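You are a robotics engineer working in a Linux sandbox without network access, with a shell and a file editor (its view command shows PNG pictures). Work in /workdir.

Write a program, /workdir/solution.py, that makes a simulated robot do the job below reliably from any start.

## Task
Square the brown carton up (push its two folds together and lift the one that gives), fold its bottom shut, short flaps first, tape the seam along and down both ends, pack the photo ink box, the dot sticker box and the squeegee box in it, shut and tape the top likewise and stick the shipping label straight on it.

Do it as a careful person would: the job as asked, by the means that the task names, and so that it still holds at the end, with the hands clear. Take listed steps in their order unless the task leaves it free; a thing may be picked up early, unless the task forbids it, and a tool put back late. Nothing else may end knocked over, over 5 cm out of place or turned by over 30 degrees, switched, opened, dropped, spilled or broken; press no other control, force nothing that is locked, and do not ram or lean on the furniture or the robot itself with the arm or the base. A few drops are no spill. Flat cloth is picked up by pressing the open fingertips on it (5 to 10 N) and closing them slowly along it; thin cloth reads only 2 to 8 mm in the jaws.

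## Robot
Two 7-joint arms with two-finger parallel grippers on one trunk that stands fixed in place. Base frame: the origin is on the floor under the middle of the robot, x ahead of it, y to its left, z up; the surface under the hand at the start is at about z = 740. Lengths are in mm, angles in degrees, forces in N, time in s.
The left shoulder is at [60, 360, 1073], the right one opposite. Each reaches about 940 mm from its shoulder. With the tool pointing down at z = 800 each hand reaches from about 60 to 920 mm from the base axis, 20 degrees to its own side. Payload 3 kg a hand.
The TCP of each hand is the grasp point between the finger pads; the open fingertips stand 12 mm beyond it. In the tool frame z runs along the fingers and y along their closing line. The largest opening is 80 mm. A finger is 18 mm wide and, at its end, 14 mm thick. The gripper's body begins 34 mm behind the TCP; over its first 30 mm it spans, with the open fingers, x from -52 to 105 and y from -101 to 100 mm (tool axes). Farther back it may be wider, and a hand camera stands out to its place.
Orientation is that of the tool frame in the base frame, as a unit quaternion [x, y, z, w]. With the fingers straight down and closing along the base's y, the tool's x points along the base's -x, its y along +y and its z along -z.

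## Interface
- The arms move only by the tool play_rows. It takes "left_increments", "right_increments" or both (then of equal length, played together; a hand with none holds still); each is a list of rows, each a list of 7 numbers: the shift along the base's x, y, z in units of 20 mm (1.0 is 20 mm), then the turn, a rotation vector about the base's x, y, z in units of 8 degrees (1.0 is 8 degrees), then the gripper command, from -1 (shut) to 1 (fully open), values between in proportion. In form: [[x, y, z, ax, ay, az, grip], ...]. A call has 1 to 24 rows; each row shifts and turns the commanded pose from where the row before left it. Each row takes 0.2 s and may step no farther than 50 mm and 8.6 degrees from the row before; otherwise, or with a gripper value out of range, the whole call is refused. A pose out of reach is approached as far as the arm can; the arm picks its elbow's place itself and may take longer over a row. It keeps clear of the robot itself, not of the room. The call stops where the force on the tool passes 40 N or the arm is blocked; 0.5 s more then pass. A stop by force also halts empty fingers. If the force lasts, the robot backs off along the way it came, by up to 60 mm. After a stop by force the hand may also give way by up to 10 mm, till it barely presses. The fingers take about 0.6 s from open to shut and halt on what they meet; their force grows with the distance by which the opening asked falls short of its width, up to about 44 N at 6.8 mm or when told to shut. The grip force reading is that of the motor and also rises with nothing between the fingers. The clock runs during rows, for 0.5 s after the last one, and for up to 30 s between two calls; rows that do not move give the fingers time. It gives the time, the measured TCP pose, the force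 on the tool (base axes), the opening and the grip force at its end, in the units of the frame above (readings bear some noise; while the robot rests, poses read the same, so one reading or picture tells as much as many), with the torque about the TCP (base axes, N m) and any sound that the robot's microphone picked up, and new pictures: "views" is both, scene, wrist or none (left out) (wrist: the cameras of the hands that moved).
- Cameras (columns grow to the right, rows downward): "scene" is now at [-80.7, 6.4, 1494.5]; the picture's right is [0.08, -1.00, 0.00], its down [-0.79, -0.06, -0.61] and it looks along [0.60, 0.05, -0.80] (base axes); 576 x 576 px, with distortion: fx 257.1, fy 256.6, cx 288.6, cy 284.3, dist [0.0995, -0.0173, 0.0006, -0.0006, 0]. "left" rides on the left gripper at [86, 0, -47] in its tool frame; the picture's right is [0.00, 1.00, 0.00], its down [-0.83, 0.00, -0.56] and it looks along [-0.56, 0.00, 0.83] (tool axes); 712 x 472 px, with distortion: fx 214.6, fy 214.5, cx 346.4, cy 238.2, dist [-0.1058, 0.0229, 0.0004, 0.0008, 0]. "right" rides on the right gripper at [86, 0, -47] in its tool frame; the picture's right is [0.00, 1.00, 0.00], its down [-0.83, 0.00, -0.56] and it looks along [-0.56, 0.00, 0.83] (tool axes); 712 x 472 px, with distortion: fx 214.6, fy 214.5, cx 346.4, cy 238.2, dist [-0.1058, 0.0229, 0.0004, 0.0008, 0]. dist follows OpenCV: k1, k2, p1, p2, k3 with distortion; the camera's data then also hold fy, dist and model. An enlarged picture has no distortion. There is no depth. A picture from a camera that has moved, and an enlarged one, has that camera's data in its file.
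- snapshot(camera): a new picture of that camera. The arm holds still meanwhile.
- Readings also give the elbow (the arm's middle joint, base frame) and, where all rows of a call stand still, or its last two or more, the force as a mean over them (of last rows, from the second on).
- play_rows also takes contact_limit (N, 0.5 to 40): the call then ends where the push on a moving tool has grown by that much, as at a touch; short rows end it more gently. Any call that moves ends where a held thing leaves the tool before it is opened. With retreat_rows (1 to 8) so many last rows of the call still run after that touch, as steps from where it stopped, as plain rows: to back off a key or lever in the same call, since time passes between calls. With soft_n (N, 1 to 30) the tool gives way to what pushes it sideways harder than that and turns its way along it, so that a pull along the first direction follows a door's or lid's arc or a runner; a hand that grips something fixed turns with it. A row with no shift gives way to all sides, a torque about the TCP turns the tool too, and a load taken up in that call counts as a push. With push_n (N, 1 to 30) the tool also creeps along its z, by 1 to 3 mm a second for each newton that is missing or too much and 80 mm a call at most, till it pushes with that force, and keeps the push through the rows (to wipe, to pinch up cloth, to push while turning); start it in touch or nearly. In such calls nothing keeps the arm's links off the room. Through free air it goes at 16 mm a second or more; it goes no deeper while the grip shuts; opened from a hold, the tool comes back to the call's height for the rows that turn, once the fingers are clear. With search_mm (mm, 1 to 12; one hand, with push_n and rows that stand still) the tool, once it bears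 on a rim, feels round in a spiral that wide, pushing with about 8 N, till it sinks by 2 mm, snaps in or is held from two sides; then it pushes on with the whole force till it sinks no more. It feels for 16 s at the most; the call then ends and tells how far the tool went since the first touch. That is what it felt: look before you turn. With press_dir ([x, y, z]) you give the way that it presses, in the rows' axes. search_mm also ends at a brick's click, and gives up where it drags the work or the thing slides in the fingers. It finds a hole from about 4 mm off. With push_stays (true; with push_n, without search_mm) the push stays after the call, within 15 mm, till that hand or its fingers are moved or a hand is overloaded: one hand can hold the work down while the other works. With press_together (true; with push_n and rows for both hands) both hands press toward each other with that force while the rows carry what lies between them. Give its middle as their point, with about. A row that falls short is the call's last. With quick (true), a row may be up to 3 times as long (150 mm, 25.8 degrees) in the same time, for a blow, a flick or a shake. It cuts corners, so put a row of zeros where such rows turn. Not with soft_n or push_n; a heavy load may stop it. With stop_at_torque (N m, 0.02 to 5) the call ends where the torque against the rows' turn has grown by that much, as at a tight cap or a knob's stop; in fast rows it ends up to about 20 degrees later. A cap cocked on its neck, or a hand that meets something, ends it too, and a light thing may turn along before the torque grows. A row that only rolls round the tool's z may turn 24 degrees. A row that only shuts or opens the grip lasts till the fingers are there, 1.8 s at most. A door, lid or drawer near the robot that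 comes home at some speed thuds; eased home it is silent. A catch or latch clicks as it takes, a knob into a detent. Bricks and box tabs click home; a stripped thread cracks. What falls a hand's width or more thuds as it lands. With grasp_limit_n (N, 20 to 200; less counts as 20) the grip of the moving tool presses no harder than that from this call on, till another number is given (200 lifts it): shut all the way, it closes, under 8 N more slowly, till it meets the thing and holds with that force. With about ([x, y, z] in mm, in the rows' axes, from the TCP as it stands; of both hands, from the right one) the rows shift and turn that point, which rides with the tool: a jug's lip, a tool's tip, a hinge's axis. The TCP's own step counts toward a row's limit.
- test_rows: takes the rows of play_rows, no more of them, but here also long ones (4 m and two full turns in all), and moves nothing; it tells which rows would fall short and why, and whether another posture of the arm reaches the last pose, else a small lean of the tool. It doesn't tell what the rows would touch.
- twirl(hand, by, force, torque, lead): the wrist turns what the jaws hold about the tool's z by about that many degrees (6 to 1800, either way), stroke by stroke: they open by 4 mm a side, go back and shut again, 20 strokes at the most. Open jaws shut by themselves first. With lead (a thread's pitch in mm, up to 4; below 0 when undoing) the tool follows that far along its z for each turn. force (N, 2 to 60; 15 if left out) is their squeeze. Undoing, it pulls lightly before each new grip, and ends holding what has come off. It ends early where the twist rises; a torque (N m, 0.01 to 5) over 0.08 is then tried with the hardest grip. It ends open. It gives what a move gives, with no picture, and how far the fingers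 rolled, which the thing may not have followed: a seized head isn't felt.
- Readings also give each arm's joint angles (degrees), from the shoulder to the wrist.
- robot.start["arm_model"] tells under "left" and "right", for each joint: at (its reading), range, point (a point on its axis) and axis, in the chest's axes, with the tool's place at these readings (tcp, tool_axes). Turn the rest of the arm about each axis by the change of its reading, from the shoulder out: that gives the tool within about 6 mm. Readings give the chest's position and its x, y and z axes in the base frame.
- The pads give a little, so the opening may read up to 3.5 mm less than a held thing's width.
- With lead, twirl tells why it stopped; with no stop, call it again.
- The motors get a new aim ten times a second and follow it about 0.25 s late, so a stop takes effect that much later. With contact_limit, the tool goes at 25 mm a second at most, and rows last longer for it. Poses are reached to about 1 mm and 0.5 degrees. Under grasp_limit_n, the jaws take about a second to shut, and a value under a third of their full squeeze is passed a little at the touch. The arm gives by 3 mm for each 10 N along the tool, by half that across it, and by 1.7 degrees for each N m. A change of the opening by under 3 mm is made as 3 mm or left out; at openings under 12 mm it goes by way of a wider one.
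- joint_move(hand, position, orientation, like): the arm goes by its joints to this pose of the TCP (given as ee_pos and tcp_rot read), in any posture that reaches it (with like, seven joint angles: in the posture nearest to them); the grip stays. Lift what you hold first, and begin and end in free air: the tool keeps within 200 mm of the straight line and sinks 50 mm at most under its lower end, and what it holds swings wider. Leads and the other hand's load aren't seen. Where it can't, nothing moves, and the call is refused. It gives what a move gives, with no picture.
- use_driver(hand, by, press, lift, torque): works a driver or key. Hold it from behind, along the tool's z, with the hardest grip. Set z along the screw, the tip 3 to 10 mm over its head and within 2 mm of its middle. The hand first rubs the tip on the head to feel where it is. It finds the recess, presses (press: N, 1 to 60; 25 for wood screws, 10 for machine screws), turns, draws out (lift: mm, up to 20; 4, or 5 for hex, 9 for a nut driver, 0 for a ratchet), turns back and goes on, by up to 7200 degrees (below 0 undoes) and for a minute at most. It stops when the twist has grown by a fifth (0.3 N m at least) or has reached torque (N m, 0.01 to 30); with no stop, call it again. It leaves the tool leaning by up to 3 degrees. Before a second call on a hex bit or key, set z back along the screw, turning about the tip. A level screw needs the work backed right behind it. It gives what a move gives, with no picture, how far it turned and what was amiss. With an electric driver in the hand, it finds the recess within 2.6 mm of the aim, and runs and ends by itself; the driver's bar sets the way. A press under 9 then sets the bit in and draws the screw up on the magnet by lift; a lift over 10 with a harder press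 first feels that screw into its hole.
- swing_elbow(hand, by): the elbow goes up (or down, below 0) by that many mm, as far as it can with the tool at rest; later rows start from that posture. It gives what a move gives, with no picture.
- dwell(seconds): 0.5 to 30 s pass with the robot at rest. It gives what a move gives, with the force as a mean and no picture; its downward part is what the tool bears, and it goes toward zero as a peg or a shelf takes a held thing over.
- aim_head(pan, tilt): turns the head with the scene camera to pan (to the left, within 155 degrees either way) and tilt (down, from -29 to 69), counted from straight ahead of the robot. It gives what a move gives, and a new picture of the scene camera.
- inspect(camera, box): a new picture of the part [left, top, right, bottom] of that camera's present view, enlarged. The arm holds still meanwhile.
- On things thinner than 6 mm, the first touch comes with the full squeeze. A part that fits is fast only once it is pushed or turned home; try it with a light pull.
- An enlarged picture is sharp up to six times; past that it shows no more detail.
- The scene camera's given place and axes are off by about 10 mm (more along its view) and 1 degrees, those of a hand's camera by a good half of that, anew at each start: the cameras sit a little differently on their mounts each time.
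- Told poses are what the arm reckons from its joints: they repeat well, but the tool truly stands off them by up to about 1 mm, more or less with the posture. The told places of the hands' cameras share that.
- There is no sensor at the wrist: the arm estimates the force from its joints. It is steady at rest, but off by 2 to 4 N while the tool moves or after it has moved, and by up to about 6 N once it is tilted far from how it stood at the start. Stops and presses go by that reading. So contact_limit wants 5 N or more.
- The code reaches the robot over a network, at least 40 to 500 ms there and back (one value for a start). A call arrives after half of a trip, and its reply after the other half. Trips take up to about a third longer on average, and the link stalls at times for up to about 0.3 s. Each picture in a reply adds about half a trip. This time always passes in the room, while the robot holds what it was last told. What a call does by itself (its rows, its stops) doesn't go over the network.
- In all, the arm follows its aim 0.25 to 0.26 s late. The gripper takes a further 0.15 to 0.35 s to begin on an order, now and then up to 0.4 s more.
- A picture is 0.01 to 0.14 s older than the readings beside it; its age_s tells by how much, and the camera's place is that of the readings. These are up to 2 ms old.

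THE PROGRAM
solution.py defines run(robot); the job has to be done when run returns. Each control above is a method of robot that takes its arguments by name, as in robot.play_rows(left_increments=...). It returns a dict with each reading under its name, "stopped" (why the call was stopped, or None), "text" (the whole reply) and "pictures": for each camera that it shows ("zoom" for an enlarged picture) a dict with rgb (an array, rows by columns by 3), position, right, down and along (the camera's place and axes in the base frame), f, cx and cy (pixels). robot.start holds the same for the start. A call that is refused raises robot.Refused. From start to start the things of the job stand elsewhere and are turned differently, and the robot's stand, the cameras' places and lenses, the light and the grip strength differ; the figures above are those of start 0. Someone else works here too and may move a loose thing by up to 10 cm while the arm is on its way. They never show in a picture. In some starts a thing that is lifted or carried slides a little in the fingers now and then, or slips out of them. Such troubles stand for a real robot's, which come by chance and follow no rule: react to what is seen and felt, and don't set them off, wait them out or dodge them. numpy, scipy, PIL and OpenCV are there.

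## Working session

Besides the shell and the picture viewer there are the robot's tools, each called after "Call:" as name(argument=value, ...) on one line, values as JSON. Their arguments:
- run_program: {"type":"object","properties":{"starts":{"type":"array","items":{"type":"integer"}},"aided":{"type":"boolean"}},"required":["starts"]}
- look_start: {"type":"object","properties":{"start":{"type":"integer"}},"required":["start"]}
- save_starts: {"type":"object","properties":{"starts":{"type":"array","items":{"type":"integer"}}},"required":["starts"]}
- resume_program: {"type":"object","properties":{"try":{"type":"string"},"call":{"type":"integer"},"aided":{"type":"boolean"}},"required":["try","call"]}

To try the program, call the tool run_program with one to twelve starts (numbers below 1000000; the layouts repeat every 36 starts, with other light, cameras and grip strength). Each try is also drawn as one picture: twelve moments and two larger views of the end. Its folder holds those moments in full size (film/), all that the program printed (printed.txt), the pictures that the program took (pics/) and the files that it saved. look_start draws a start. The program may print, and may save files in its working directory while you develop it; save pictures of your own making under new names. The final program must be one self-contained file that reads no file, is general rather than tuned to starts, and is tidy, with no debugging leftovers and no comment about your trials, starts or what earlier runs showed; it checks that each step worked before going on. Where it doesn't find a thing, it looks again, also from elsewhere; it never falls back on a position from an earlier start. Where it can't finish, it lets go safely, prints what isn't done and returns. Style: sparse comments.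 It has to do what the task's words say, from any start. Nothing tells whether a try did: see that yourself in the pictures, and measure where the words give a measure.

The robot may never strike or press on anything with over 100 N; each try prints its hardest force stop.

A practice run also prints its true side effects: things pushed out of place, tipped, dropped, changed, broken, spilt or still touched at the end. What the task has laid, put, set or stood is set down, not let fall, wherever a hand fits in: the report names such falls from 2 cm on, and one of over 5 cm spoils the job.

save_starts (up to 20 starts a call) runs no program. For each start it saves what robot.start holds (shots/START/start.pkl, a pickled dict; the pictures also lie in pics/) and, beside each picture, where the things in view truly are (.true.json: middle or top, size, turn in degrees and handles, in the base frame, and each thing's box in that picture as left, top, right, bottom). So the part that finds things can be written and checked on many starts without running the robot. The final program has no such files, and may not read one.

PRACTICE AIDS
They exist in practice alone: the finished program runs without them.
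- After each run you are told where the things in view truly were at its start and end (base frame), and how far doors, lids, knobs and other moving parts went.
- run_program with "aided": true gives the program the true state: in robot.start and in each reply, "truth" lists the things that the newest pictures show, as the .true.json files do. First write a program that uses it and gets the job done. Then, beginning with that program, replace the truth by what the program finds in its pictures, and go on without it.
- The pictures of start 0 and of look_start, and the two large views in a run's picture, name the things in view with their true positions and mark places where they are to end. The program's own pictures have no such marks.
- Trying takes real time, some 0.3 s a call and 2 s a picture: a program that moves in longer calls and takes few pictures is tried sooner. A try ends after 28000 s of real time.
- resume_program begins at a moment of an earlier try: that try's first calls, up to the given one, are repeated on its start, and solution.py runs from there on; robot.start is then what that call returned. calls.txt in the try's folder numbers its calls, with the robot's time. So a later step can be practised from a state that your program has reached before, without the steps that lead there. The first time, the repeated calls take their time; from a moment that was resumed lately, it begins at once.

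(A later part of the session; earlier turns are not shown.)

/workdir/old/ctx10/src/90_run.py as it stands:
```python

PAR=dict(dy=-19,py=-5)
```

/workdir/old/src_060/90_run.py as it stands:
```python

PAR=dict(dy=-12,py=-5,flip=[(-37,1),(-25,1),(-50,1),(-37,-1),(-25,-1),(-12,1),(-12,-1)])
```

```bash
cd /workdir; cat src/90_run.py
```

```text
    # --- The order of the work ---
    def square_up(self):
        if self.carton.stance=='lying':
            if self.carton.skew<10: self.drag(); self.tidy()
            if self.carton.skew<25: self.open_up()
            self.stand()
        if abs(self.carton.skew-90)>=7: self.square()
    def seal(self):
        k=self.carton
        if k.flaps[:2].min()<40: self.fold_short()
        goal=self.taping_place(k.stance,k.flaps)
        if not k.near(goal,14,4): self.slide(goal)
        self.fold_long(); self.take_gun(); self.tape(); self.taped.add(k.stance); self.park_gun()
    def shut(self):
        if self.carton.stance not in self.taped: self.seal()
        self.check_tape()
    def turn_over(self):
        if self.carton.stance=='inverted': self.flip()
    def fill(self,name):
        if name in self.packed: return
        if self.carton.flaps.max()>=-45: self.flare()
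        self.pack(name)

    def let_go(self):
        """Puts back what the hands carry, opens them and draws them out of the work."""
        bot=self.bot
        with contextlib.suppress(Trouble):
            if self.grip and bot.width('right')>15: bot.go(dict(right=shifted(bot.aim['right'],Z*20)),step=10); self.park_gun()
        with contextlib.suppress(Trouble):
            if self.held and bot.width(self.held[0])>15: bot.ready([dict([self.held[:1]+(shifted(self.held[1],Z*60),)])],self.ceiling); self.set_down(*self.held)
        holding=[h for h in HANDS if bot.aim[h][2]==0 and bot.width(h)>0.8]
        with contextlib.suppress(Trouble):
            if holding: bot.go({h:shifted(bot.aim[h],Z*(TABLE+30-bot.aim[h][0][2])) for h in holding},contact_limit=7)
        with contextlib.suppress(Trouble):
            if holding: bot.go({h:shifted(bot.aim[h],0,min(80,bot.width(h)+30)) for h in holding},hold=2)
        self.hold_gun(None); self.held=None
        for h in HANDS:
            p,R,_=pose=bot.aim[h]; out=Z*(10+60*max(R[2,2],0))-60*R[:,2]
            with contextlib.suppress(Trouble): bot.go({h:shifted(pose,out*(p[2]<self.ceiling))},step=15,grasp_limit_n=200)
    def find_again(self):
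        """Looks round, from more and more places, till everything is accounted for."""
        lost={thing.name:thing.faces() for thing in [*self.blocks.values(),self.gun]}; views=[]
        lost[Carton.name]=[self.carton]+[self.goal]*(self.goal not in (None,self.carton))
        things={thing.name:thing for thing in [*self.blocks.values(),self.gun,self.carton]}
        for more in self.tour():
            views+=more
            for name,shapes in list(lost.items()):
                found=self.seek(shapes,views)
                if found: vars(things[name]).update(vars(found)); del lost[name]
            if not lost: return
        for name in set(lost)&set(ITEMS):
            if self.shows_inside(name,views): del lost[name],self.blocks[name]; self.packed[name]=0
        expect(not lost,'not in view: '+', '.join(lost))
    def recover(self):
        self.let_go()
        if self.carton: self.find_again()
        if self.gun_rest: self.restore_gun()
    def steps(self):
        steps=[('find the things',self.survey),('square the carton up',self.square_up),('shut and tape the bottom',self.shut),('turn the carton over',self.turn_over)]
        steps+=[(f'pack the {name}',functools.partial(self.fill,name)) for name in ITEMS]
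        return steps+[('shut and tape the top',self.shut),('stick the label on',self.label),('put the tape gun back',self.return_gun)]
    def work(self):
        """Takes the steps in turn, each a few times if need be, and returns those that are left undone."""
        steps=self.steps()
        while steps and self.troubles<5:
            try:
                if self.troubles: self.recover()
                steps[0][1](); del steps[0]; self.troubles=0
            except Exception as trouble:
                print(f'Trying to {steps[0][0]}: {trouble}'); self.troubles+=1
        return [name for name,_ in steps]

def run(robot):
    job=Job(robot); undone=job.work()
    if undone: job.let_go()
    with contextlib.suppress(Trouble): job.bot.ready([ASIDE],job.ceiling)
    print('Not done: '+'; '.join(undone) if undone else 'The carton is packed, taped and labelled.')
```

```bash
cd /workdir; cat src/40_job.py
```

```text
# --- The job ---
class Job:
    """The steps of the job, and what is known of the table and the things on it."""
    def __init__(self,robot):
        self.bot=Bot(robot); self.eye=Eye(self.bot)
        self.corner=self.along=self.back=None; self.carton=self.goal=None
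        self.gun=self.gun_home=self.gun_rest=None; self.grip=self.held=None
        self.views=[]; self.blocks={}; self.packed={}; self.troubles=0; self.taped=set()
    def place(self,along,back): return self.corner+self.along*along+self.back*back
    def area(self,step): return np.array([self.place(along,back) for along in range(20,980,step) for back in range(0,490,step)])
    def outward(self,spot): return bearing(spot-self.bot.arm['left'].points[1])
    def find_table(self,view):
        """Finds the table, and with it the wall and the leaflets that stand before the wall."""
        self.corner,yaw=table_corner(view); self.along,self.back=heading(yaw),heading(yaw+90)
        slope=self.back*sin(20)+Z*cos(20); face=np.cross(self.along,slope)
        self.bot.room=[Box(self.place(0,900)+Z*600,np.column_stack([self.along,self.back,Z]),(2000,200,900)),
                       Box(self.place(850,485)+slope*140-face*100,np.column_stack([self.along,slope,face]),(700,140,100))]
    @property
    def ceiling(self): return max(self.carton.ceiling,TABLE+LABEL_HEIGHT+50) if self.carton else TABLE+210
    def others(self,but=None): return [box for thing in (*self.blocks.values(),self.gun) if thing is not but for box in thing.boxes()]
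    def choose(self,wish,carton_at,steps_of,overhang=15,turns=(0,),passing=()):
        """The carton nearest to a wished place that the hands can work on, clear of everything else and of passing hands."""
        best=None; things=self.others()
        shifts=sorted(itertools.product(range(-120,46,15),range(-60,46,15),turns),key=lambda s:norm(vec(*s)*(1,1,3)))
        for shift in shifts:
            value=-norm(vec(*shift)*(1,1,3))/15
            if best and value<=best[0]: break
            k=carton_at(self.place(*np.add(wish,shift[:2]))); k.yaw+=shift[2]; steps=steps_of(k); foot=k.outline()
            value+=min(0,self.bot.spare(steps)-25)+min(0,((foot-self.corner)@self.back).min()+overhang)
            if best and value<=best[0]: continue
            low=[pose for step in steps for pose in step.values() if pose[0][2]<TABLE+200]
            gap=min(room(foot,things),clearance(low,things),clearance(passing,[k.bulk()]))
            value+=min(0,gap-12)*0.7
            if not best or value>best[0]: best=value,k
        return best[1]
    def taping_place(self,stance,flaps=(0,0,0,0)):
        def steps(k):
            work=long_steps(k)+tape_steps(k,Gun.GRIP)
            if stance=='upright': return work+[clamp_hands(k.middle+Z*70,k.yaw,180,-46,-30)]
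            return work+[pinch_hands(k.like(skew=a)) for a in (90,133)]+[short_hands(k,-25,58),clamp_hands(k.middle+Z*100,k.yaw,0,46,-20)]
        return self.choose((340,165),lambda spot:Carton(spot,self.outward(spot)-19,stance,90,flaps),steps)
    def packing_place(self):
        def steps(k): return [flare_hands(k,long,a) for long in (0,1) for a in (-8,90,118)]+[short_hands(k,-98,20),clamp_hands(k.middle+Z*85,k.yaw,180,-36,-20)]
        return self.choose((410,120),lambda spot:Carton(spot,self.outward(spot)-5,'upright',90),steps,turns=(0,-8))

    # --- Looking ---
    def tour(self):
        """Views of the work area: first with the hands aside, then from each hand's camera in two places."""
        bot,eye=self.bot,self.eye; bot.ready([ASIDE],self.ceiling)
        yield [eye.zoom(self.place(300,220),400),eye.zoom(self.place(720,240),280)]+[eye.snapshot(h) for h in HANDS]
        for h,along,angles in (('left',200,(-80,-60,-100)),('left',300,(5,-15,25)),('right',330,(95,75,115)),('right',480,(10,30,-10))):
            distance=max(330,self.ceiling-TABLE+80)
            poses=(camera_hand(self.place(along,back),heading(angle),20,distance) for back in (170,230,110) for angle in angles)
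            plan,pose=bot.best((([{**ASIDE,h:pose}],pose) for pose in poses),self.ceiling)
            if plan.score>3:
                bot.enter(plan); bot.go({h:pose})
                yield [eye.snapshot(h)]
    def survey(self):
        """Finds the table and the things, and from them how the cameras sit."""
        self.carton=None; self.find_table(self.eye.head); views=sum(self.tour(),[]); area=self.area(12)
        match=self.eye.calibrate(scan(Carton(self.corner,0),views[:1],area,bearing(self.along)+np.arange(-90,90,6)),views)
        expect(match.sure,'the carton is not in view'); things=[match.thing]
        for thing in [Block(name,self.corner,0) for name in ITEMS]+[Feeder('label feeder',self.corner,0),Gun(self.corner,0)]:
            match=search(thing,views,area,np.arange(0,thing.PERIOD,12))
            expect(match.sure,f'the {thing.name} is not in view'); things.append(match.thing)
        fit(things,views,(5,3,3),self.eye.mounts); self.find_table(views[0])
        self.carton,*blocks,self.gun=things; self.blocks={block.name:block for block in blocks}
    def seek(self,shapes,views):
        """The thing in whichever of these shapes it is now, anywhere on the table; None if the views don't tell."""
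        match=max((refine(shape,views,12) for shape in shapes),key=lambda match:match.value)
        if not match.sure or match.belied>4:
            match=max([match]+[search(shape,views,self.area(12),shape.yaw+shape.PERIOD*np.linspace(-0.5,0.5,31)) for shape in shapes],key=lambda match:match.value)
        return match.thing if match.sure else None
    def look(self,thing):
        """Looks at a thing, and tells whether it is about where it was. Where the arms hide it, nothing changes."""
        was=thing.like(); self.views=self.eye.views(thing); match=locate(thing,self.views)
        expect(not match.wrong,f'the {thing.name} is not where it should be')
        if match.sure: vars(thing).update(vars(match.thing))
        return thing.near(was)
    def hover(self,thing,steps_of,later_of=lambda:None):
        """Brings the hands to the first step of their work on a thing, looking on the way; anew if it has moved meanwhile."""
        for _ in range(4):
            self.bot.approach(steps_of(),self.ceiling,later_of())
            if self.look(thing):
                self.bot.go(steps_of()[0])
                if thing is self.carton and thing.skew>10 or self.look(thing): return
        raise Trouble(f'the {thing.name} does not stay in its place')
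    def close_in(self,step):
        expect(not self.bot.go(step,step=15,contact_limit=12),'something is in the way of the fingers')

    # --- Nudging things ---
    def stroke(self,thing,touches,shift):
        """Sets shut fingertips on one of these points, on or beside a thing, and moves them level by a shift."""
        bot=self.bot; fixed=self.others(thing)+self.carton.plates()+bot.room; was=thing.like(); found=[]
        for h,point,twist,tilt in itertools.product(HANDS,touches,(0,-25,25,-50,50),(15,30,42,50)):
            R=lean(heading(bearing(point-bot.arm[h].points[1])+twist),tilt,False)
            poses=[tip(point+shift*x+Z*z,R) for x,z in ((0,50),(0,5),(0,-3),(1,-3),(1,50))]; steps=[{h:pose} for pose in poses]
            reach=bot.spare(steps); gap=clearance(poses,fixed) if reach>3 else 0
            if gap>3: found.append((min(reach,25)+min(gap,20)-tilt/5-norm(point-touches[0])/5,steps))
        found.sort(key=lambda x:-x[0])
        plan,steps=bot.best((([{**ASIDE,**steps[0]}]+steps[1:],steps) for _,steps in found[:16]),self.ceiling,5)
        expect(plan,f'the {thing.name} is out of reach')
        bot.enter(plan); expect(self.look(thing),f'the {thing.name} has moved')
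        steps=[{h:shifted(pose,thing.middle-was.middle) for h,pose in step.items()} for step in steps]
        bot.go(steps[0]); bot.settle(steps[1],step=15); bot.go(steps[2],step=4); bot.go(steps[3],step=10); bot.go(steps[4],step=20)
    def tow(self,thing,touches,target,far):
        """Presses on top of a thing that the hands can't get round, and draws it toward a place."""
        fixed=self.others(thing)+self.carton.plates()+self.bot.room; way=target-on_table(touches[0]); points=thing.outline()
        shifts=[heading(bearing(way)+angle)*min(far,norm(way))*x for angle in range(-80,81,20) for x in (1,0.7,0.45)]
        shift=next((s for s in sorted(shifts,key=lambda s:-s@way) if room(points+s,fixed)>8 and room(points+s/2,fixed)>0),None)
        expect(shift is not None,f'the {thing.name} is hemmed in')
        self.stroke(thing,touches,shift); thing.middle=thing.middle+shift; self.look(thing)

    # --- Squaring and folding ---
    def drag(self):
        """Draws the flat carton to a clear place."""
        k=self.carton; bot=self.bot
        def steps(c): return [fold_hands(c,2,-12)]+[fold_hands(c,a) for a in (40,55,70,80,92)]+[fold_hands(c,30,0,30,True)]
        goal=self.goal=self.choose((360,130),lambda spot:Carton(spot,bearing(self.along)),steps,50,(0,-6,-12))
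        if k.near(goal): return
        self.hover(k,lambda:[drag_hands(k,50),drag_hands(k,20),drag_hands(goal,20)])
        bot.go(drag_hands(k,20),step=8); bot.go(drag_hands(goal,20),step=15,swing=3); bot.go(drag_hands(goal,90))
        k.middle,k.yaw=goal.middle,goal.yaw; self.look(k)
        expect(k.near(goal,25,8),'the flat carton did not come along')

    def open_up(self):
        """Pushes the two folds together and lifts the right one, at first by little so that it gives before the whole carton tilts."""
        k=self.carton; bot=self.bot; self.goal=k.like(middle=k.middle-k.left*80,skew=41); z=(0,0.8,-0.6,1.4)[self.troubles%4]
        self.hover(k,lambda:[fold_hands(k,2,-12,25)]+[fold_hands(k,a) for a in (2,40,70,92)]+[fold_hands(k,30,0,30,True)])
        bot.settle(fold_hands(k,2,-12,4),step=10); bot.go(fold_hands(k,2,-4,z),step=4); slack=bot.squeeze(k.left); bot.go(fold_hands(k,2,4,z),step=3)
        lift=[fold_hands(k,a,s,z) for a,s in zip((2,3,4,5,6,6,6,6,6,6,6,6),(4,4,4,5,5,6,7,8,9,10,10,10))]
        lift+=[fold_hands(k,a) for a in (7,8,9,10.5,12,14,16,18,20,22.5,25,28,31,33,33)]
        bot.play(lift)
        if bot.squeeze(k.left)-slack>15:
            bot.play(lift[::-1]); bot.go(fold_hands(k,2,-12,1),step=6); raise Trouble('the fold did not give')
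        bot.play([fold_hands(k,a) for a in 33+59*ease(15)])
        bot.play(right_only(fold_hands(k,a,0,lag=True)['right'] for a in 92-62*ease(10)))
        bot.go(dict(left=(bot.aim['left'][0]+k.left*40+Z*120,lean(-k.left,10),50),right=shifted(bot.aim['right'],Z*30-k.left*3)))
        k.middle,k.skew=k.middle-k.left*80,41; self.look(k)
        expect(k.skew>25,'the carton stayed flat')

    def stand(self):
        """Takes the carton by its upper bottom flap and stands it bottom up."""
        k=self.carton; bot=self.bot
        goal=self.goal=self.choose((375,150),lambda spot:k.like(middle=spot,stance='inverted',skew=k.skew+6),lambda c:[pinch_hands(c),pinch_hands(c,34,55,55)],0)
        def path():
            rise=150*sin(k.skew)+7; grasp=k.middle-k.left*75*cos(k.skew)-k.far*102+Z*rise,frame(k.far,k.left),60
            hang=goal.middle+goal.far*(rise/2+6)+Z*228,spin(goal.yaw-k.yaw)@turn(k.left,90)@grasp[1],0
            return right_only([shifted(grasp,Z*10-k.far*70),grasp,shifted(grasp,Z*120,0),shifted(hang,Z*44),hang])
        self.hover(k,lambda:[dict(path()[0],left=ASIDE['left'])]+path()[1:]); steps=path()
        bot.go(steps[1],step=20); bot.grip('right',0)
        expect(0.8<bot.width('right')<8,'the flap is not in the fingers')
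        bot.go(steps[2],step=30); bot.go(steps[3]); bot.go(steps[4],step=12,contact_limit=12)
        bot.grip('right',50); bot.go(dict(right=shifted(bot.aim['right'],Z*90)))
        self.carton=goal; self.look(goal)

    def square(self):
        """Pinches both long flaps, carries the carton to the taping place and shears it past square, so that it springs back square."""
        k=self.carton; bot=self.bot; goal=self.goal=self.taping_place('inverted')
        def sheared(skew,*args): return pinch_hands(goal.like(skew=skew),*args)
        def partway(x): return k.like(middle=k.middle+(goal.middle-k.middle)*x,yaw=k.yaw+(goal.yaw-k.yaw)*x,skew=k.skew+(92-k.skew)*x)
        self.hover(k,lambda:[pinch_hands(k,34,55,55),pinch_hands(k),sheared(92),sheared(135),sheared(92,40,60,100)])
        bot.go(pinch_hands(k,34,0,55),step=25); bot.go(pinch_hands(k,12,0,55)); bot.go(pinch_hands(k,12),step=10); bot.go(pinch_hands(k),hold=1)
        expect(all(0.8<bot.width(h)<8 for h in HANDS),'a flap is not in the fingers')
        bot.play([pinch_hands(partway(x),0,4*min(1,4*x,4-4*x)) for x in ease(14)])
        bot.play([sheared(a) for a in 92+43*ease(9)]); bot.play([sheared(a) for a in 135-43*ease(9)])
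        bot.go(sheared(92,40)); bot.go(sheared(92,40,60,100))
        self.carton=goal; self.look(goal)
        expect(abs(goal.skew-90)<7,'the carton is not square')

    def fold_short(self):
        """Folds both short flaps at once and past flat, so that they stay low."""
        k=self.carton; bot=self.bot
        arc=[(-25,58),(-16,58),(-4,56),(8,52),(20,45),(30,35),(36,22),(38,8),(36,-4),(32,-13),(28,-19),(25,-22)]
        if k.flaps[:2].min()<-8: arc=[(-98,20),(-86,20),(-76,30),(-61,44),(-43,53)]+arc
        back=[(25,-15),(25,0),(25,20),(20,50),(10,90),(0,110)]
        self.hover(k,lambda:[short_hands(k,*p) for p in arc[::3]+back[-1:]])
        bot.play([short_hands(k,*p) for p in arc[1:]]); bot.play([short_hands(k,*p) for p in back])
        k.flaps[:2]=65; self.look(k)
        expect(k.flaps[:2].min()>40,'a short flap still stands')

    def fold_long(self):
        """The right hand holds the short flaps flush for the far flap, then folds the near one. The left ends holding both."""
        k=self.carton; bot=self.bot; far,near=long_arc(k.flaps[2]),long_arc(k.flaps[3])
        self.hover(k,lambda:long_steps(k),lambda:tape_steps(k,Gun.GRIP))
        if k.flaps[2:].max()<20: bot.go(dict(right=hold_hand(k,-21)),step=25)
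        bot.play([dict(left=far_hand(k,*p)) for p in far[1:]])
        bot.go(dict(left=far_hand(k,38,-6),right=hold_hand(k,100)))
        bot.go(dict(right=near_hand(k,near[0][0]+5,95))); k.flaps[:3]=90; self.look(k)
        bot.go(dict(right=near_hand(k,*near[0])))
        bot.play(right_only(near_hand(k,*p) for p in near[1:]+[(38,-3)]))
        k.flaps[3]=90; self.look(k)
        bot.go(dict(left=shifted(far_hand(k,38,33),0,70))); bot.go(dict(left=straddle_hand(k,33))); bot.go(dict(left=straddle_hand(k,-6)),step=15)
        bot.go(dict(right=shifted(near_hand(k,60,150),-k.left*80))); self.look(k)
        expect(k.flaps[2:].min()>75,'a long flap is not down')
```

```bash
cd /workdir; cat runs/084_start297/calls.txt | cut -c1-170 | head -150; ls runs/084_start297/pics | wc -l; cat dev/show.py; cat dev/sim.py | head -120
```

```text
1 4.0 s play_rows
2 4.8 s play_rows
3 4.9 s inspect
4 5.1 s inspect
5 5.3 s snapshot
6 5.6 s snapshot
7 10.2 s play_rows
8 11.0 s play_rows
9 11.1 s snapshot
10 24.2 s play_rows
11 24.9 s play_rows
12 25.0 s snapshot
13 29.3 s play_rows
14 30.1 s play_rows
15 30.1 s snapshot
16 50.1 s play_rows
17 50.2 s inspect
18 50.4 s snapshot
19 50.6 s snapshot
20 52.4 s play_rows
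21 52.5 s inspect
22 52.7 s snapshot
23 52.9 s snapshot
24 55.0 s play_rows
25 56.6 s play_rows
26 57.8 s play_rows
27 57.9 s inspect
28 58.0 s snapshot
29 58.3 s snapshot
30 64.7 s play_rows
31 68.5 s play_rows
32 68.5 s inspect
33 68.7 s snapshot
34 69.0 s snapshot
35 70.4 s play_rows
36 72.2 s play_rows
37 73.6 s play_rows
38 76.4 s play_rows
39 78.0 s play_rows
40 78.0 s inspect
41 78.2 s snapshot
42 78.5 s snapshot
43 85.7 s play_rows
44 86.4 s play_rows
45 88.6 s play_rows
46 91.8 s play_rows
47 91.8 s inspect
48 92.0 s snapshot
49 92.3 s snapshot
50 93.8 s play_rows
51 93.9 s inspect
52 94.1 s snapshot
53 94.3 s snapshot
54 95.8 s play_rows
55 97.4 s play_rows
56 99.5 s play_rows
57 101.3 s play_rows
58 102.6 s play_rows
59 105.6 s play_rows
60 107.0 s play_rows
61 109.4 s play_rows
62 110.9 s play_rows
63 112.5 s play_rows
64 113.7 s play_rows
65 113.8 s inspect
66 114.0 s snapshot
67 114.2 s snapshot
68 126.5 s play_rows
69 127.2 s play_rows
70 131.7 s play_rows
71 131.8 s inspect
72 132.0 s snapshot
73 132.2 s snapshot
74 133.8 s play_rows
75 133.9 s inspect
76 134.1 s snapshot
77 134.3 s snapshot
78 135.9 s play_rows
79 137.5 s play_rows
80 139.5 s play_rows
81 140.2 s play_rows
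82 142.7 s play_rows
83 146.1 s play_rows
84 146.8 s play_rows
85 146.9 s inspect
86 147.1 s inspect
87 147.3 s snapshot
88 147.5 s snapshot
89 157.5 s play_rows
90 157.6 s inspect
91 157.8 s snapshot
92 158.0 s snapshot
93 159.8 s play_rows
94 159.9 s inspect
95 160.1 s snapshot
96 160.3 s snapshot
97 162.6 s play_rows
98 164.6 s play_rows
99 165.8 s play_rows
100 165.8 s inspect
101 166.1 s snapshot
102 166.3 s snapshot
103 173.3 s play_rows
104 177.7 s play_rows
105 177.8 s inspect
106 178.0 s snapshot
107 178.3 s snapshot
108 179.8 s play_rows
109 181.6 s play_rows
110 183.0 s play_rows
111 184.7 s play_rows
112 186.3 s play_rows
113 186.4 s inspect
114 186.6 s snapshot
115 186.8 s snapshot
116 195.0 s play_rows
117 195.7 s play_rows
118 197.8 s play_rows
119 199.4 s play_rows
120 199.4 s inspect
121 199.6 s snapshot
122 199.9 s snapshot
123 201.4 s play_rows
124 201.5 s inspect
125 201.6 s snapshot
126 201.8 s snapshot
127 203.4 s play_rows
128 205.2 s play_rows
129 206.8 s play_rows
130 208.6 s play_rows
131 209.4 s play_rows
132 211.3 s play_rows
133 212.7 s play_rows
134 215.2 s play_rows
135 216.7 s play_rows
136 218.3 s play_rows
137 219.5 s play_rows
138 219.6 s inspect
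139 219.7 s snapshot
140 219.9 s snapshot
141 230.0 s play_rows
142 230.7 s play_rows
143 235.1 s joint_move
144 235.9 s play_rows
145 236.7 s play_rows
146 236.7 s inspect
147 236.9 s inspect
148 237.1 s snapshot
149 237.3 s snapshot
150 245.2 s joint_move
250
import sys,pickle,cv2,numpy as np
# show.py run:call[:index] ... -> pics/m.png
tiles=[]
for a in sys.argv[1:]:
    run,call,*idx=a.split(':'); L=pickle.load(open('/workdir/runs/%s/look%03d.pkl'%(run,int(call)),'rb'))
    for i in ([int(x) for x in idx[0]] if idx else range(len(L['shots']))):
        c,p=L['shots'][i]; im=p['rgb'][...,::-1].copy(); im=cv2.resize(im,(int(im.shape[1]*472/im.shape[0]),472))
        cv2.putText(im,'%s %s %s %s'%(run[-3:],call,L['tag'],c),(4,16),0,0.5,(0,0,255),1); tiles.append(im)
rows=[[]]
for t in tiles:
    if sum(x.shape[1] for x in rows[-1])+t.shape[1]>1950: rows.append([])
    rows[-1].append(t)
W=max(sum(x.shape[1] for x in r) for r in rows)
cv2.imwrite('/workdir/pics/m.png',np.vstack([np.pad(np.hstack(r),((0,0),(0,W-sum(x.shape[1] for x in r)),(0,0))) for r in rows]))
import glob,sys,os
exec(compile(''.join(open(f).read() for f in sorted(glob.glob('/workdir/src/*.py')))+open('/workdir/dev/harness.py').read(),'all','exec'))
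LAYOUTS=json.load(open('/workdir/dev/layouts.json'))
np.set_printoptions(precision=1,suppress=True,linewidth=200)
class Fake:
    class Refused(Exception): pass
    def __init__(s,n):
        s.start=pickle.load(open('/workdir/shots/%d/start.pkl'%n,'rb')); s.arm={h:Arm(s.start['arm_model'][h],np.array(s.start['chest position']),SIDE[h]) for h in HANDS}
        s.q={h:np.array(s.start[h+'_joint angles'])[None] for h in HANDS}; s.g={h:80 for h in HANDS}; s.t=0
        s.cmd={h:[x[0] for x in s.arm[h].forward(s.q[h])[:2]] for h in HANDS}; s.start=dict(s.start,**s.read()); s.job=None; s.reset()
    def reset(s): s.mg=99; s.gap=99; s.err=0; s.near=(99,''); s.jm=0; s.scores=[]
    def read(s):
        o={'t':s.t,'stopped':None,'text':''}
        for h in HANDS: o.update({h+'_ee_pos':list(s.cmd[h][0]),h+'_tcp_rot':list(Rotation.from_matrix(s.cmd[h][1]).as_quat()),h+'_wrist_force':[0,0,0],h+'_grip_width':s.g[h],h+'_grip_force':25,h+'_joint angles':list(s.q[h][0])})
        return o
    def play_rows(s,**kw):
        rows={h:np.array(kw[h+'_increments']) for h in HANDS if h+'_increments' in kw}; n=len(next(iter(rows.values())))
        for i in range(n):
            for h in rows:
                r=rows[h][i]; assert norm(r[:3])<=2.5 and norm(r[3:6])<=8.6/8,'step %s'%r
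                p,R=s.cmd[h]; s.cmd[h]=p+r[:3]*20,Rotation.from_rotvec(np.radians(r[3:6]*8)).as_matrix()@R; s.g[h]=(r[6]+1)*40
                s.q[h],e,st=s.arm[h].solve(s.cmd[h],s.q[h],3); s.err=max(s.err,e[0]); s.mg=min(s.mg,s.arm[h].comfort(s.q[h],st)[0])
                if (i%2 or i==n-1) and s.cmd[h][0][2]<960:
                    P=hand_points((*s.cmd[h],s.g[h])); s.near=min(s.near,(P[-len(PALM):,2].min()-TABLE,h[0]+'table'))
                    for b in s.job.blocks.values():
                        if b.name!=s.skip and norm(b.middle-s.cmd[h][0])<260: s.near=min(s.near,(b.box().distance(P).min(),h[0]+b.name[:3]))
                    if s.skip!='gun' and h=='right': s.near=min(s.near,(min(b.distance(P).min() for b in s.job.gun.boxes()),'gun'))
            s.t+=0.2
            if i%2 or i==n-1: s.gap=min(s.gap,apart(*[s.arm[h].balls(s.arm[h].forward(s.q[h])) for h in HANDS])*1.5+10)
        s.t+=0.8; return s.read()
    def joint_move(s,hand,position,orientation,like):
        s.q[hand]=np.array(like)[None]; s.cmd[hand]=vec(*position),Rotation.from_quat(orientation).as_matrix(); s.t+=4; s.jm+=1; return s.read()
Eye=lambda bot:None
Job.look=Job.shows_inside=lambda *a:True
Job.look_at_grip=lambda s:None
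class Blind:
    def __getattr__(s,k): return lambda *a,**kw:[]
Eye=lambda bot:Blind()
def locate(thing,views): return Match(thing,100,100,0,np.zeros(3))
def fake(n,steps=None,verbose=True):
    r=Fake(n); job=r.job=Job(r); bot=job.bot; fill(job,LAYOUTS[n%36]); out=[]
    enter=bot.enter
    def loud(plan):
        r.scores.append('%.0f'%plan.score+('' if plan.score>=2.5 else '(%.0f,%.0f)'%tuple(w.score for w in plan.ways.values()))); plan.score=max(plan.score,0); enter(plan)
    bot.enter=loud; pick=job.pick; restage=job.restage; rake=job.tow
    def picking(h,block,*a): r.skip=block.name; pick(h,block,*a)
    def restaging(block,k): r.scores.append('(re:'+block.name[:3]); restage(block,k)
    def raking(block,*t): r.skip=block.name; a=block.middle; rake(block,*t); r.scores.append('(rake%s'%rr([(block.middle-a)@job.along,(block.middle-a)@job.back]))
    job.pick=picking; job.restage=restaging; job.tow=raking; job.taped=type('S',(set,),dict(remove=lambda s,x:None))()
    globals()['expect']=lambda c,why:c or 'fingers' in why or 'bear' in why or r.scores.append('(FAIL '+why)
    for name in steps or STEPS:
        r.reset(); r.skip='gun' if 'gun' in name or name=='tape' else None; t0=time.time()
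        try: getattr(job,name)()
        except Exception as e: out.append('%s ABORT %r'%(name,e)); verbose and traceback.print_exc(); break
        bad=r.mg<4 or r.gap<10 or r.err>5 or r.near[0]<(-2 if name=='open_up' else 3) or any('(' in x and x!='2(' and not(name=='flare' and x[:2]=='2(') for x in r.scores)
        line='%s[%s m%.0f g%.0f e%.0f %s%.0f j%d]'%(name,' '.join(r.scores),r.mg,r.gap,r.err,r.near[1],r.near[0],r.jm)
        if verbose: print('%s t%.0f cpu%.1f'%(line,r.t,time.time()-t0),rr(r.q['left'][0]),rr(r.q['right'][0]))
        if bad: out.append(line)
        if name in ('drag','stand','square','flip','slide') and os.environ.get('AT'): d=job.carton.middle-job.corner; out.append('%s%d,%d,%d'%(name[:2],d@job.along,d@job.back,job.carton.yaw))
    return out,job
def setup(n):
    r=Fake(n); job=r.job=Job(r); bot=job.bot; fill(job,LAYOUTS[n]); r.skip=None; return job,bot
def revive(run,n):
    S=pickle.load(open('/workdir/runs/%s/step%03d.pkl'%(run,n),'rb')); job,bot=setup(0); r=bot.robot; L=S['last']
    job.__dict__.update(thaw(S['job'])); furnish(job); bot.arm['right'].load=S['load']
    for h in HANDS: r.q[h]=np.array(L[h+'_joint angles'])[None]; r.cmd[h]=[x[0] for x in r.arm[h].forward(r.q[h])[:2]]; r.g[h]=L[h+'_grip_width']
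    bot.last=r.read(); bot.aim={h:bot.pose(h)[:2]+S['aim'][h][2:] for h in HANDS}; return job,bot
def limits(bot,h,poses,q=None):
    arm=bot.arm[h]
    if q is None:
        Q=arm.postures(poses[0],bot.joints(h)); _,sc,tr=arm.follow(poses,Q); q=Q[np.minimum(sc,bot.free(tr)).argmax()]
    q=q[None]; w={}
    for i,p in enumerate(poses):
        q,e,st=arm.solve(p,q,2); el=st[2][0,3]; m=np.minimum(q-arm.low,arm.high-q)[0]
        for k,v in [('q%d'%(j+1),m[j]) for j in range(7)]+[('elz',(el[2]-930)/5),('pole',(norm(el[:2]-(-110,0))-160)/3),('room',bot.free(arm.balls(st)[:,None])[0]),('err',99 if e[0]<5 else -50)]:
            w[k]=min(w.get(k,(999,)),(v,i))
    return ' '.join('%s:%.0f@%d%%'%(k,v,100*i/len(poses)) for k,(v,i) in sorted(w.items(),key=lambda x:x[1])[:3] if v<25)
NAMES='l3 l3 l3 l4 l4 l4 l5 l5 l5b l5b l6 l6 l7 l7 l7 h h h h cam blk'.split()
def pair(a,b):
    d=(norm(a[:,:,None]-b[:,None])-Arm.RADII[:,None]-Arm.RADII)[:,:-4,:-4]; i,j,k=np.unravel_index(d.argmin(),d.shape)
    return '%.0f@%d%%:%s-%s'%(d.min(),100*i/len(a),NAMES[j],NAMES[k])
if __name__=='__main__' and 'LIB' not in globals():
    if len(sys.argv)==2: fake(int(sys.argv[1]))
    else:
        from multiprocessing import Pool
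        ns=list(range(36)) if sys.argv[1]=='all' else [int(a) for a in sys.argv[1].split(',')]
        def one(n): return fake(n,STEPS[:int(sys.argv[2])+1],False)[0]
        for n,o in zip(ns,Pool(2).map(one,ns,1)): print(n,rr(LAYOUTS[n]['corner'][:2]),*o)
```

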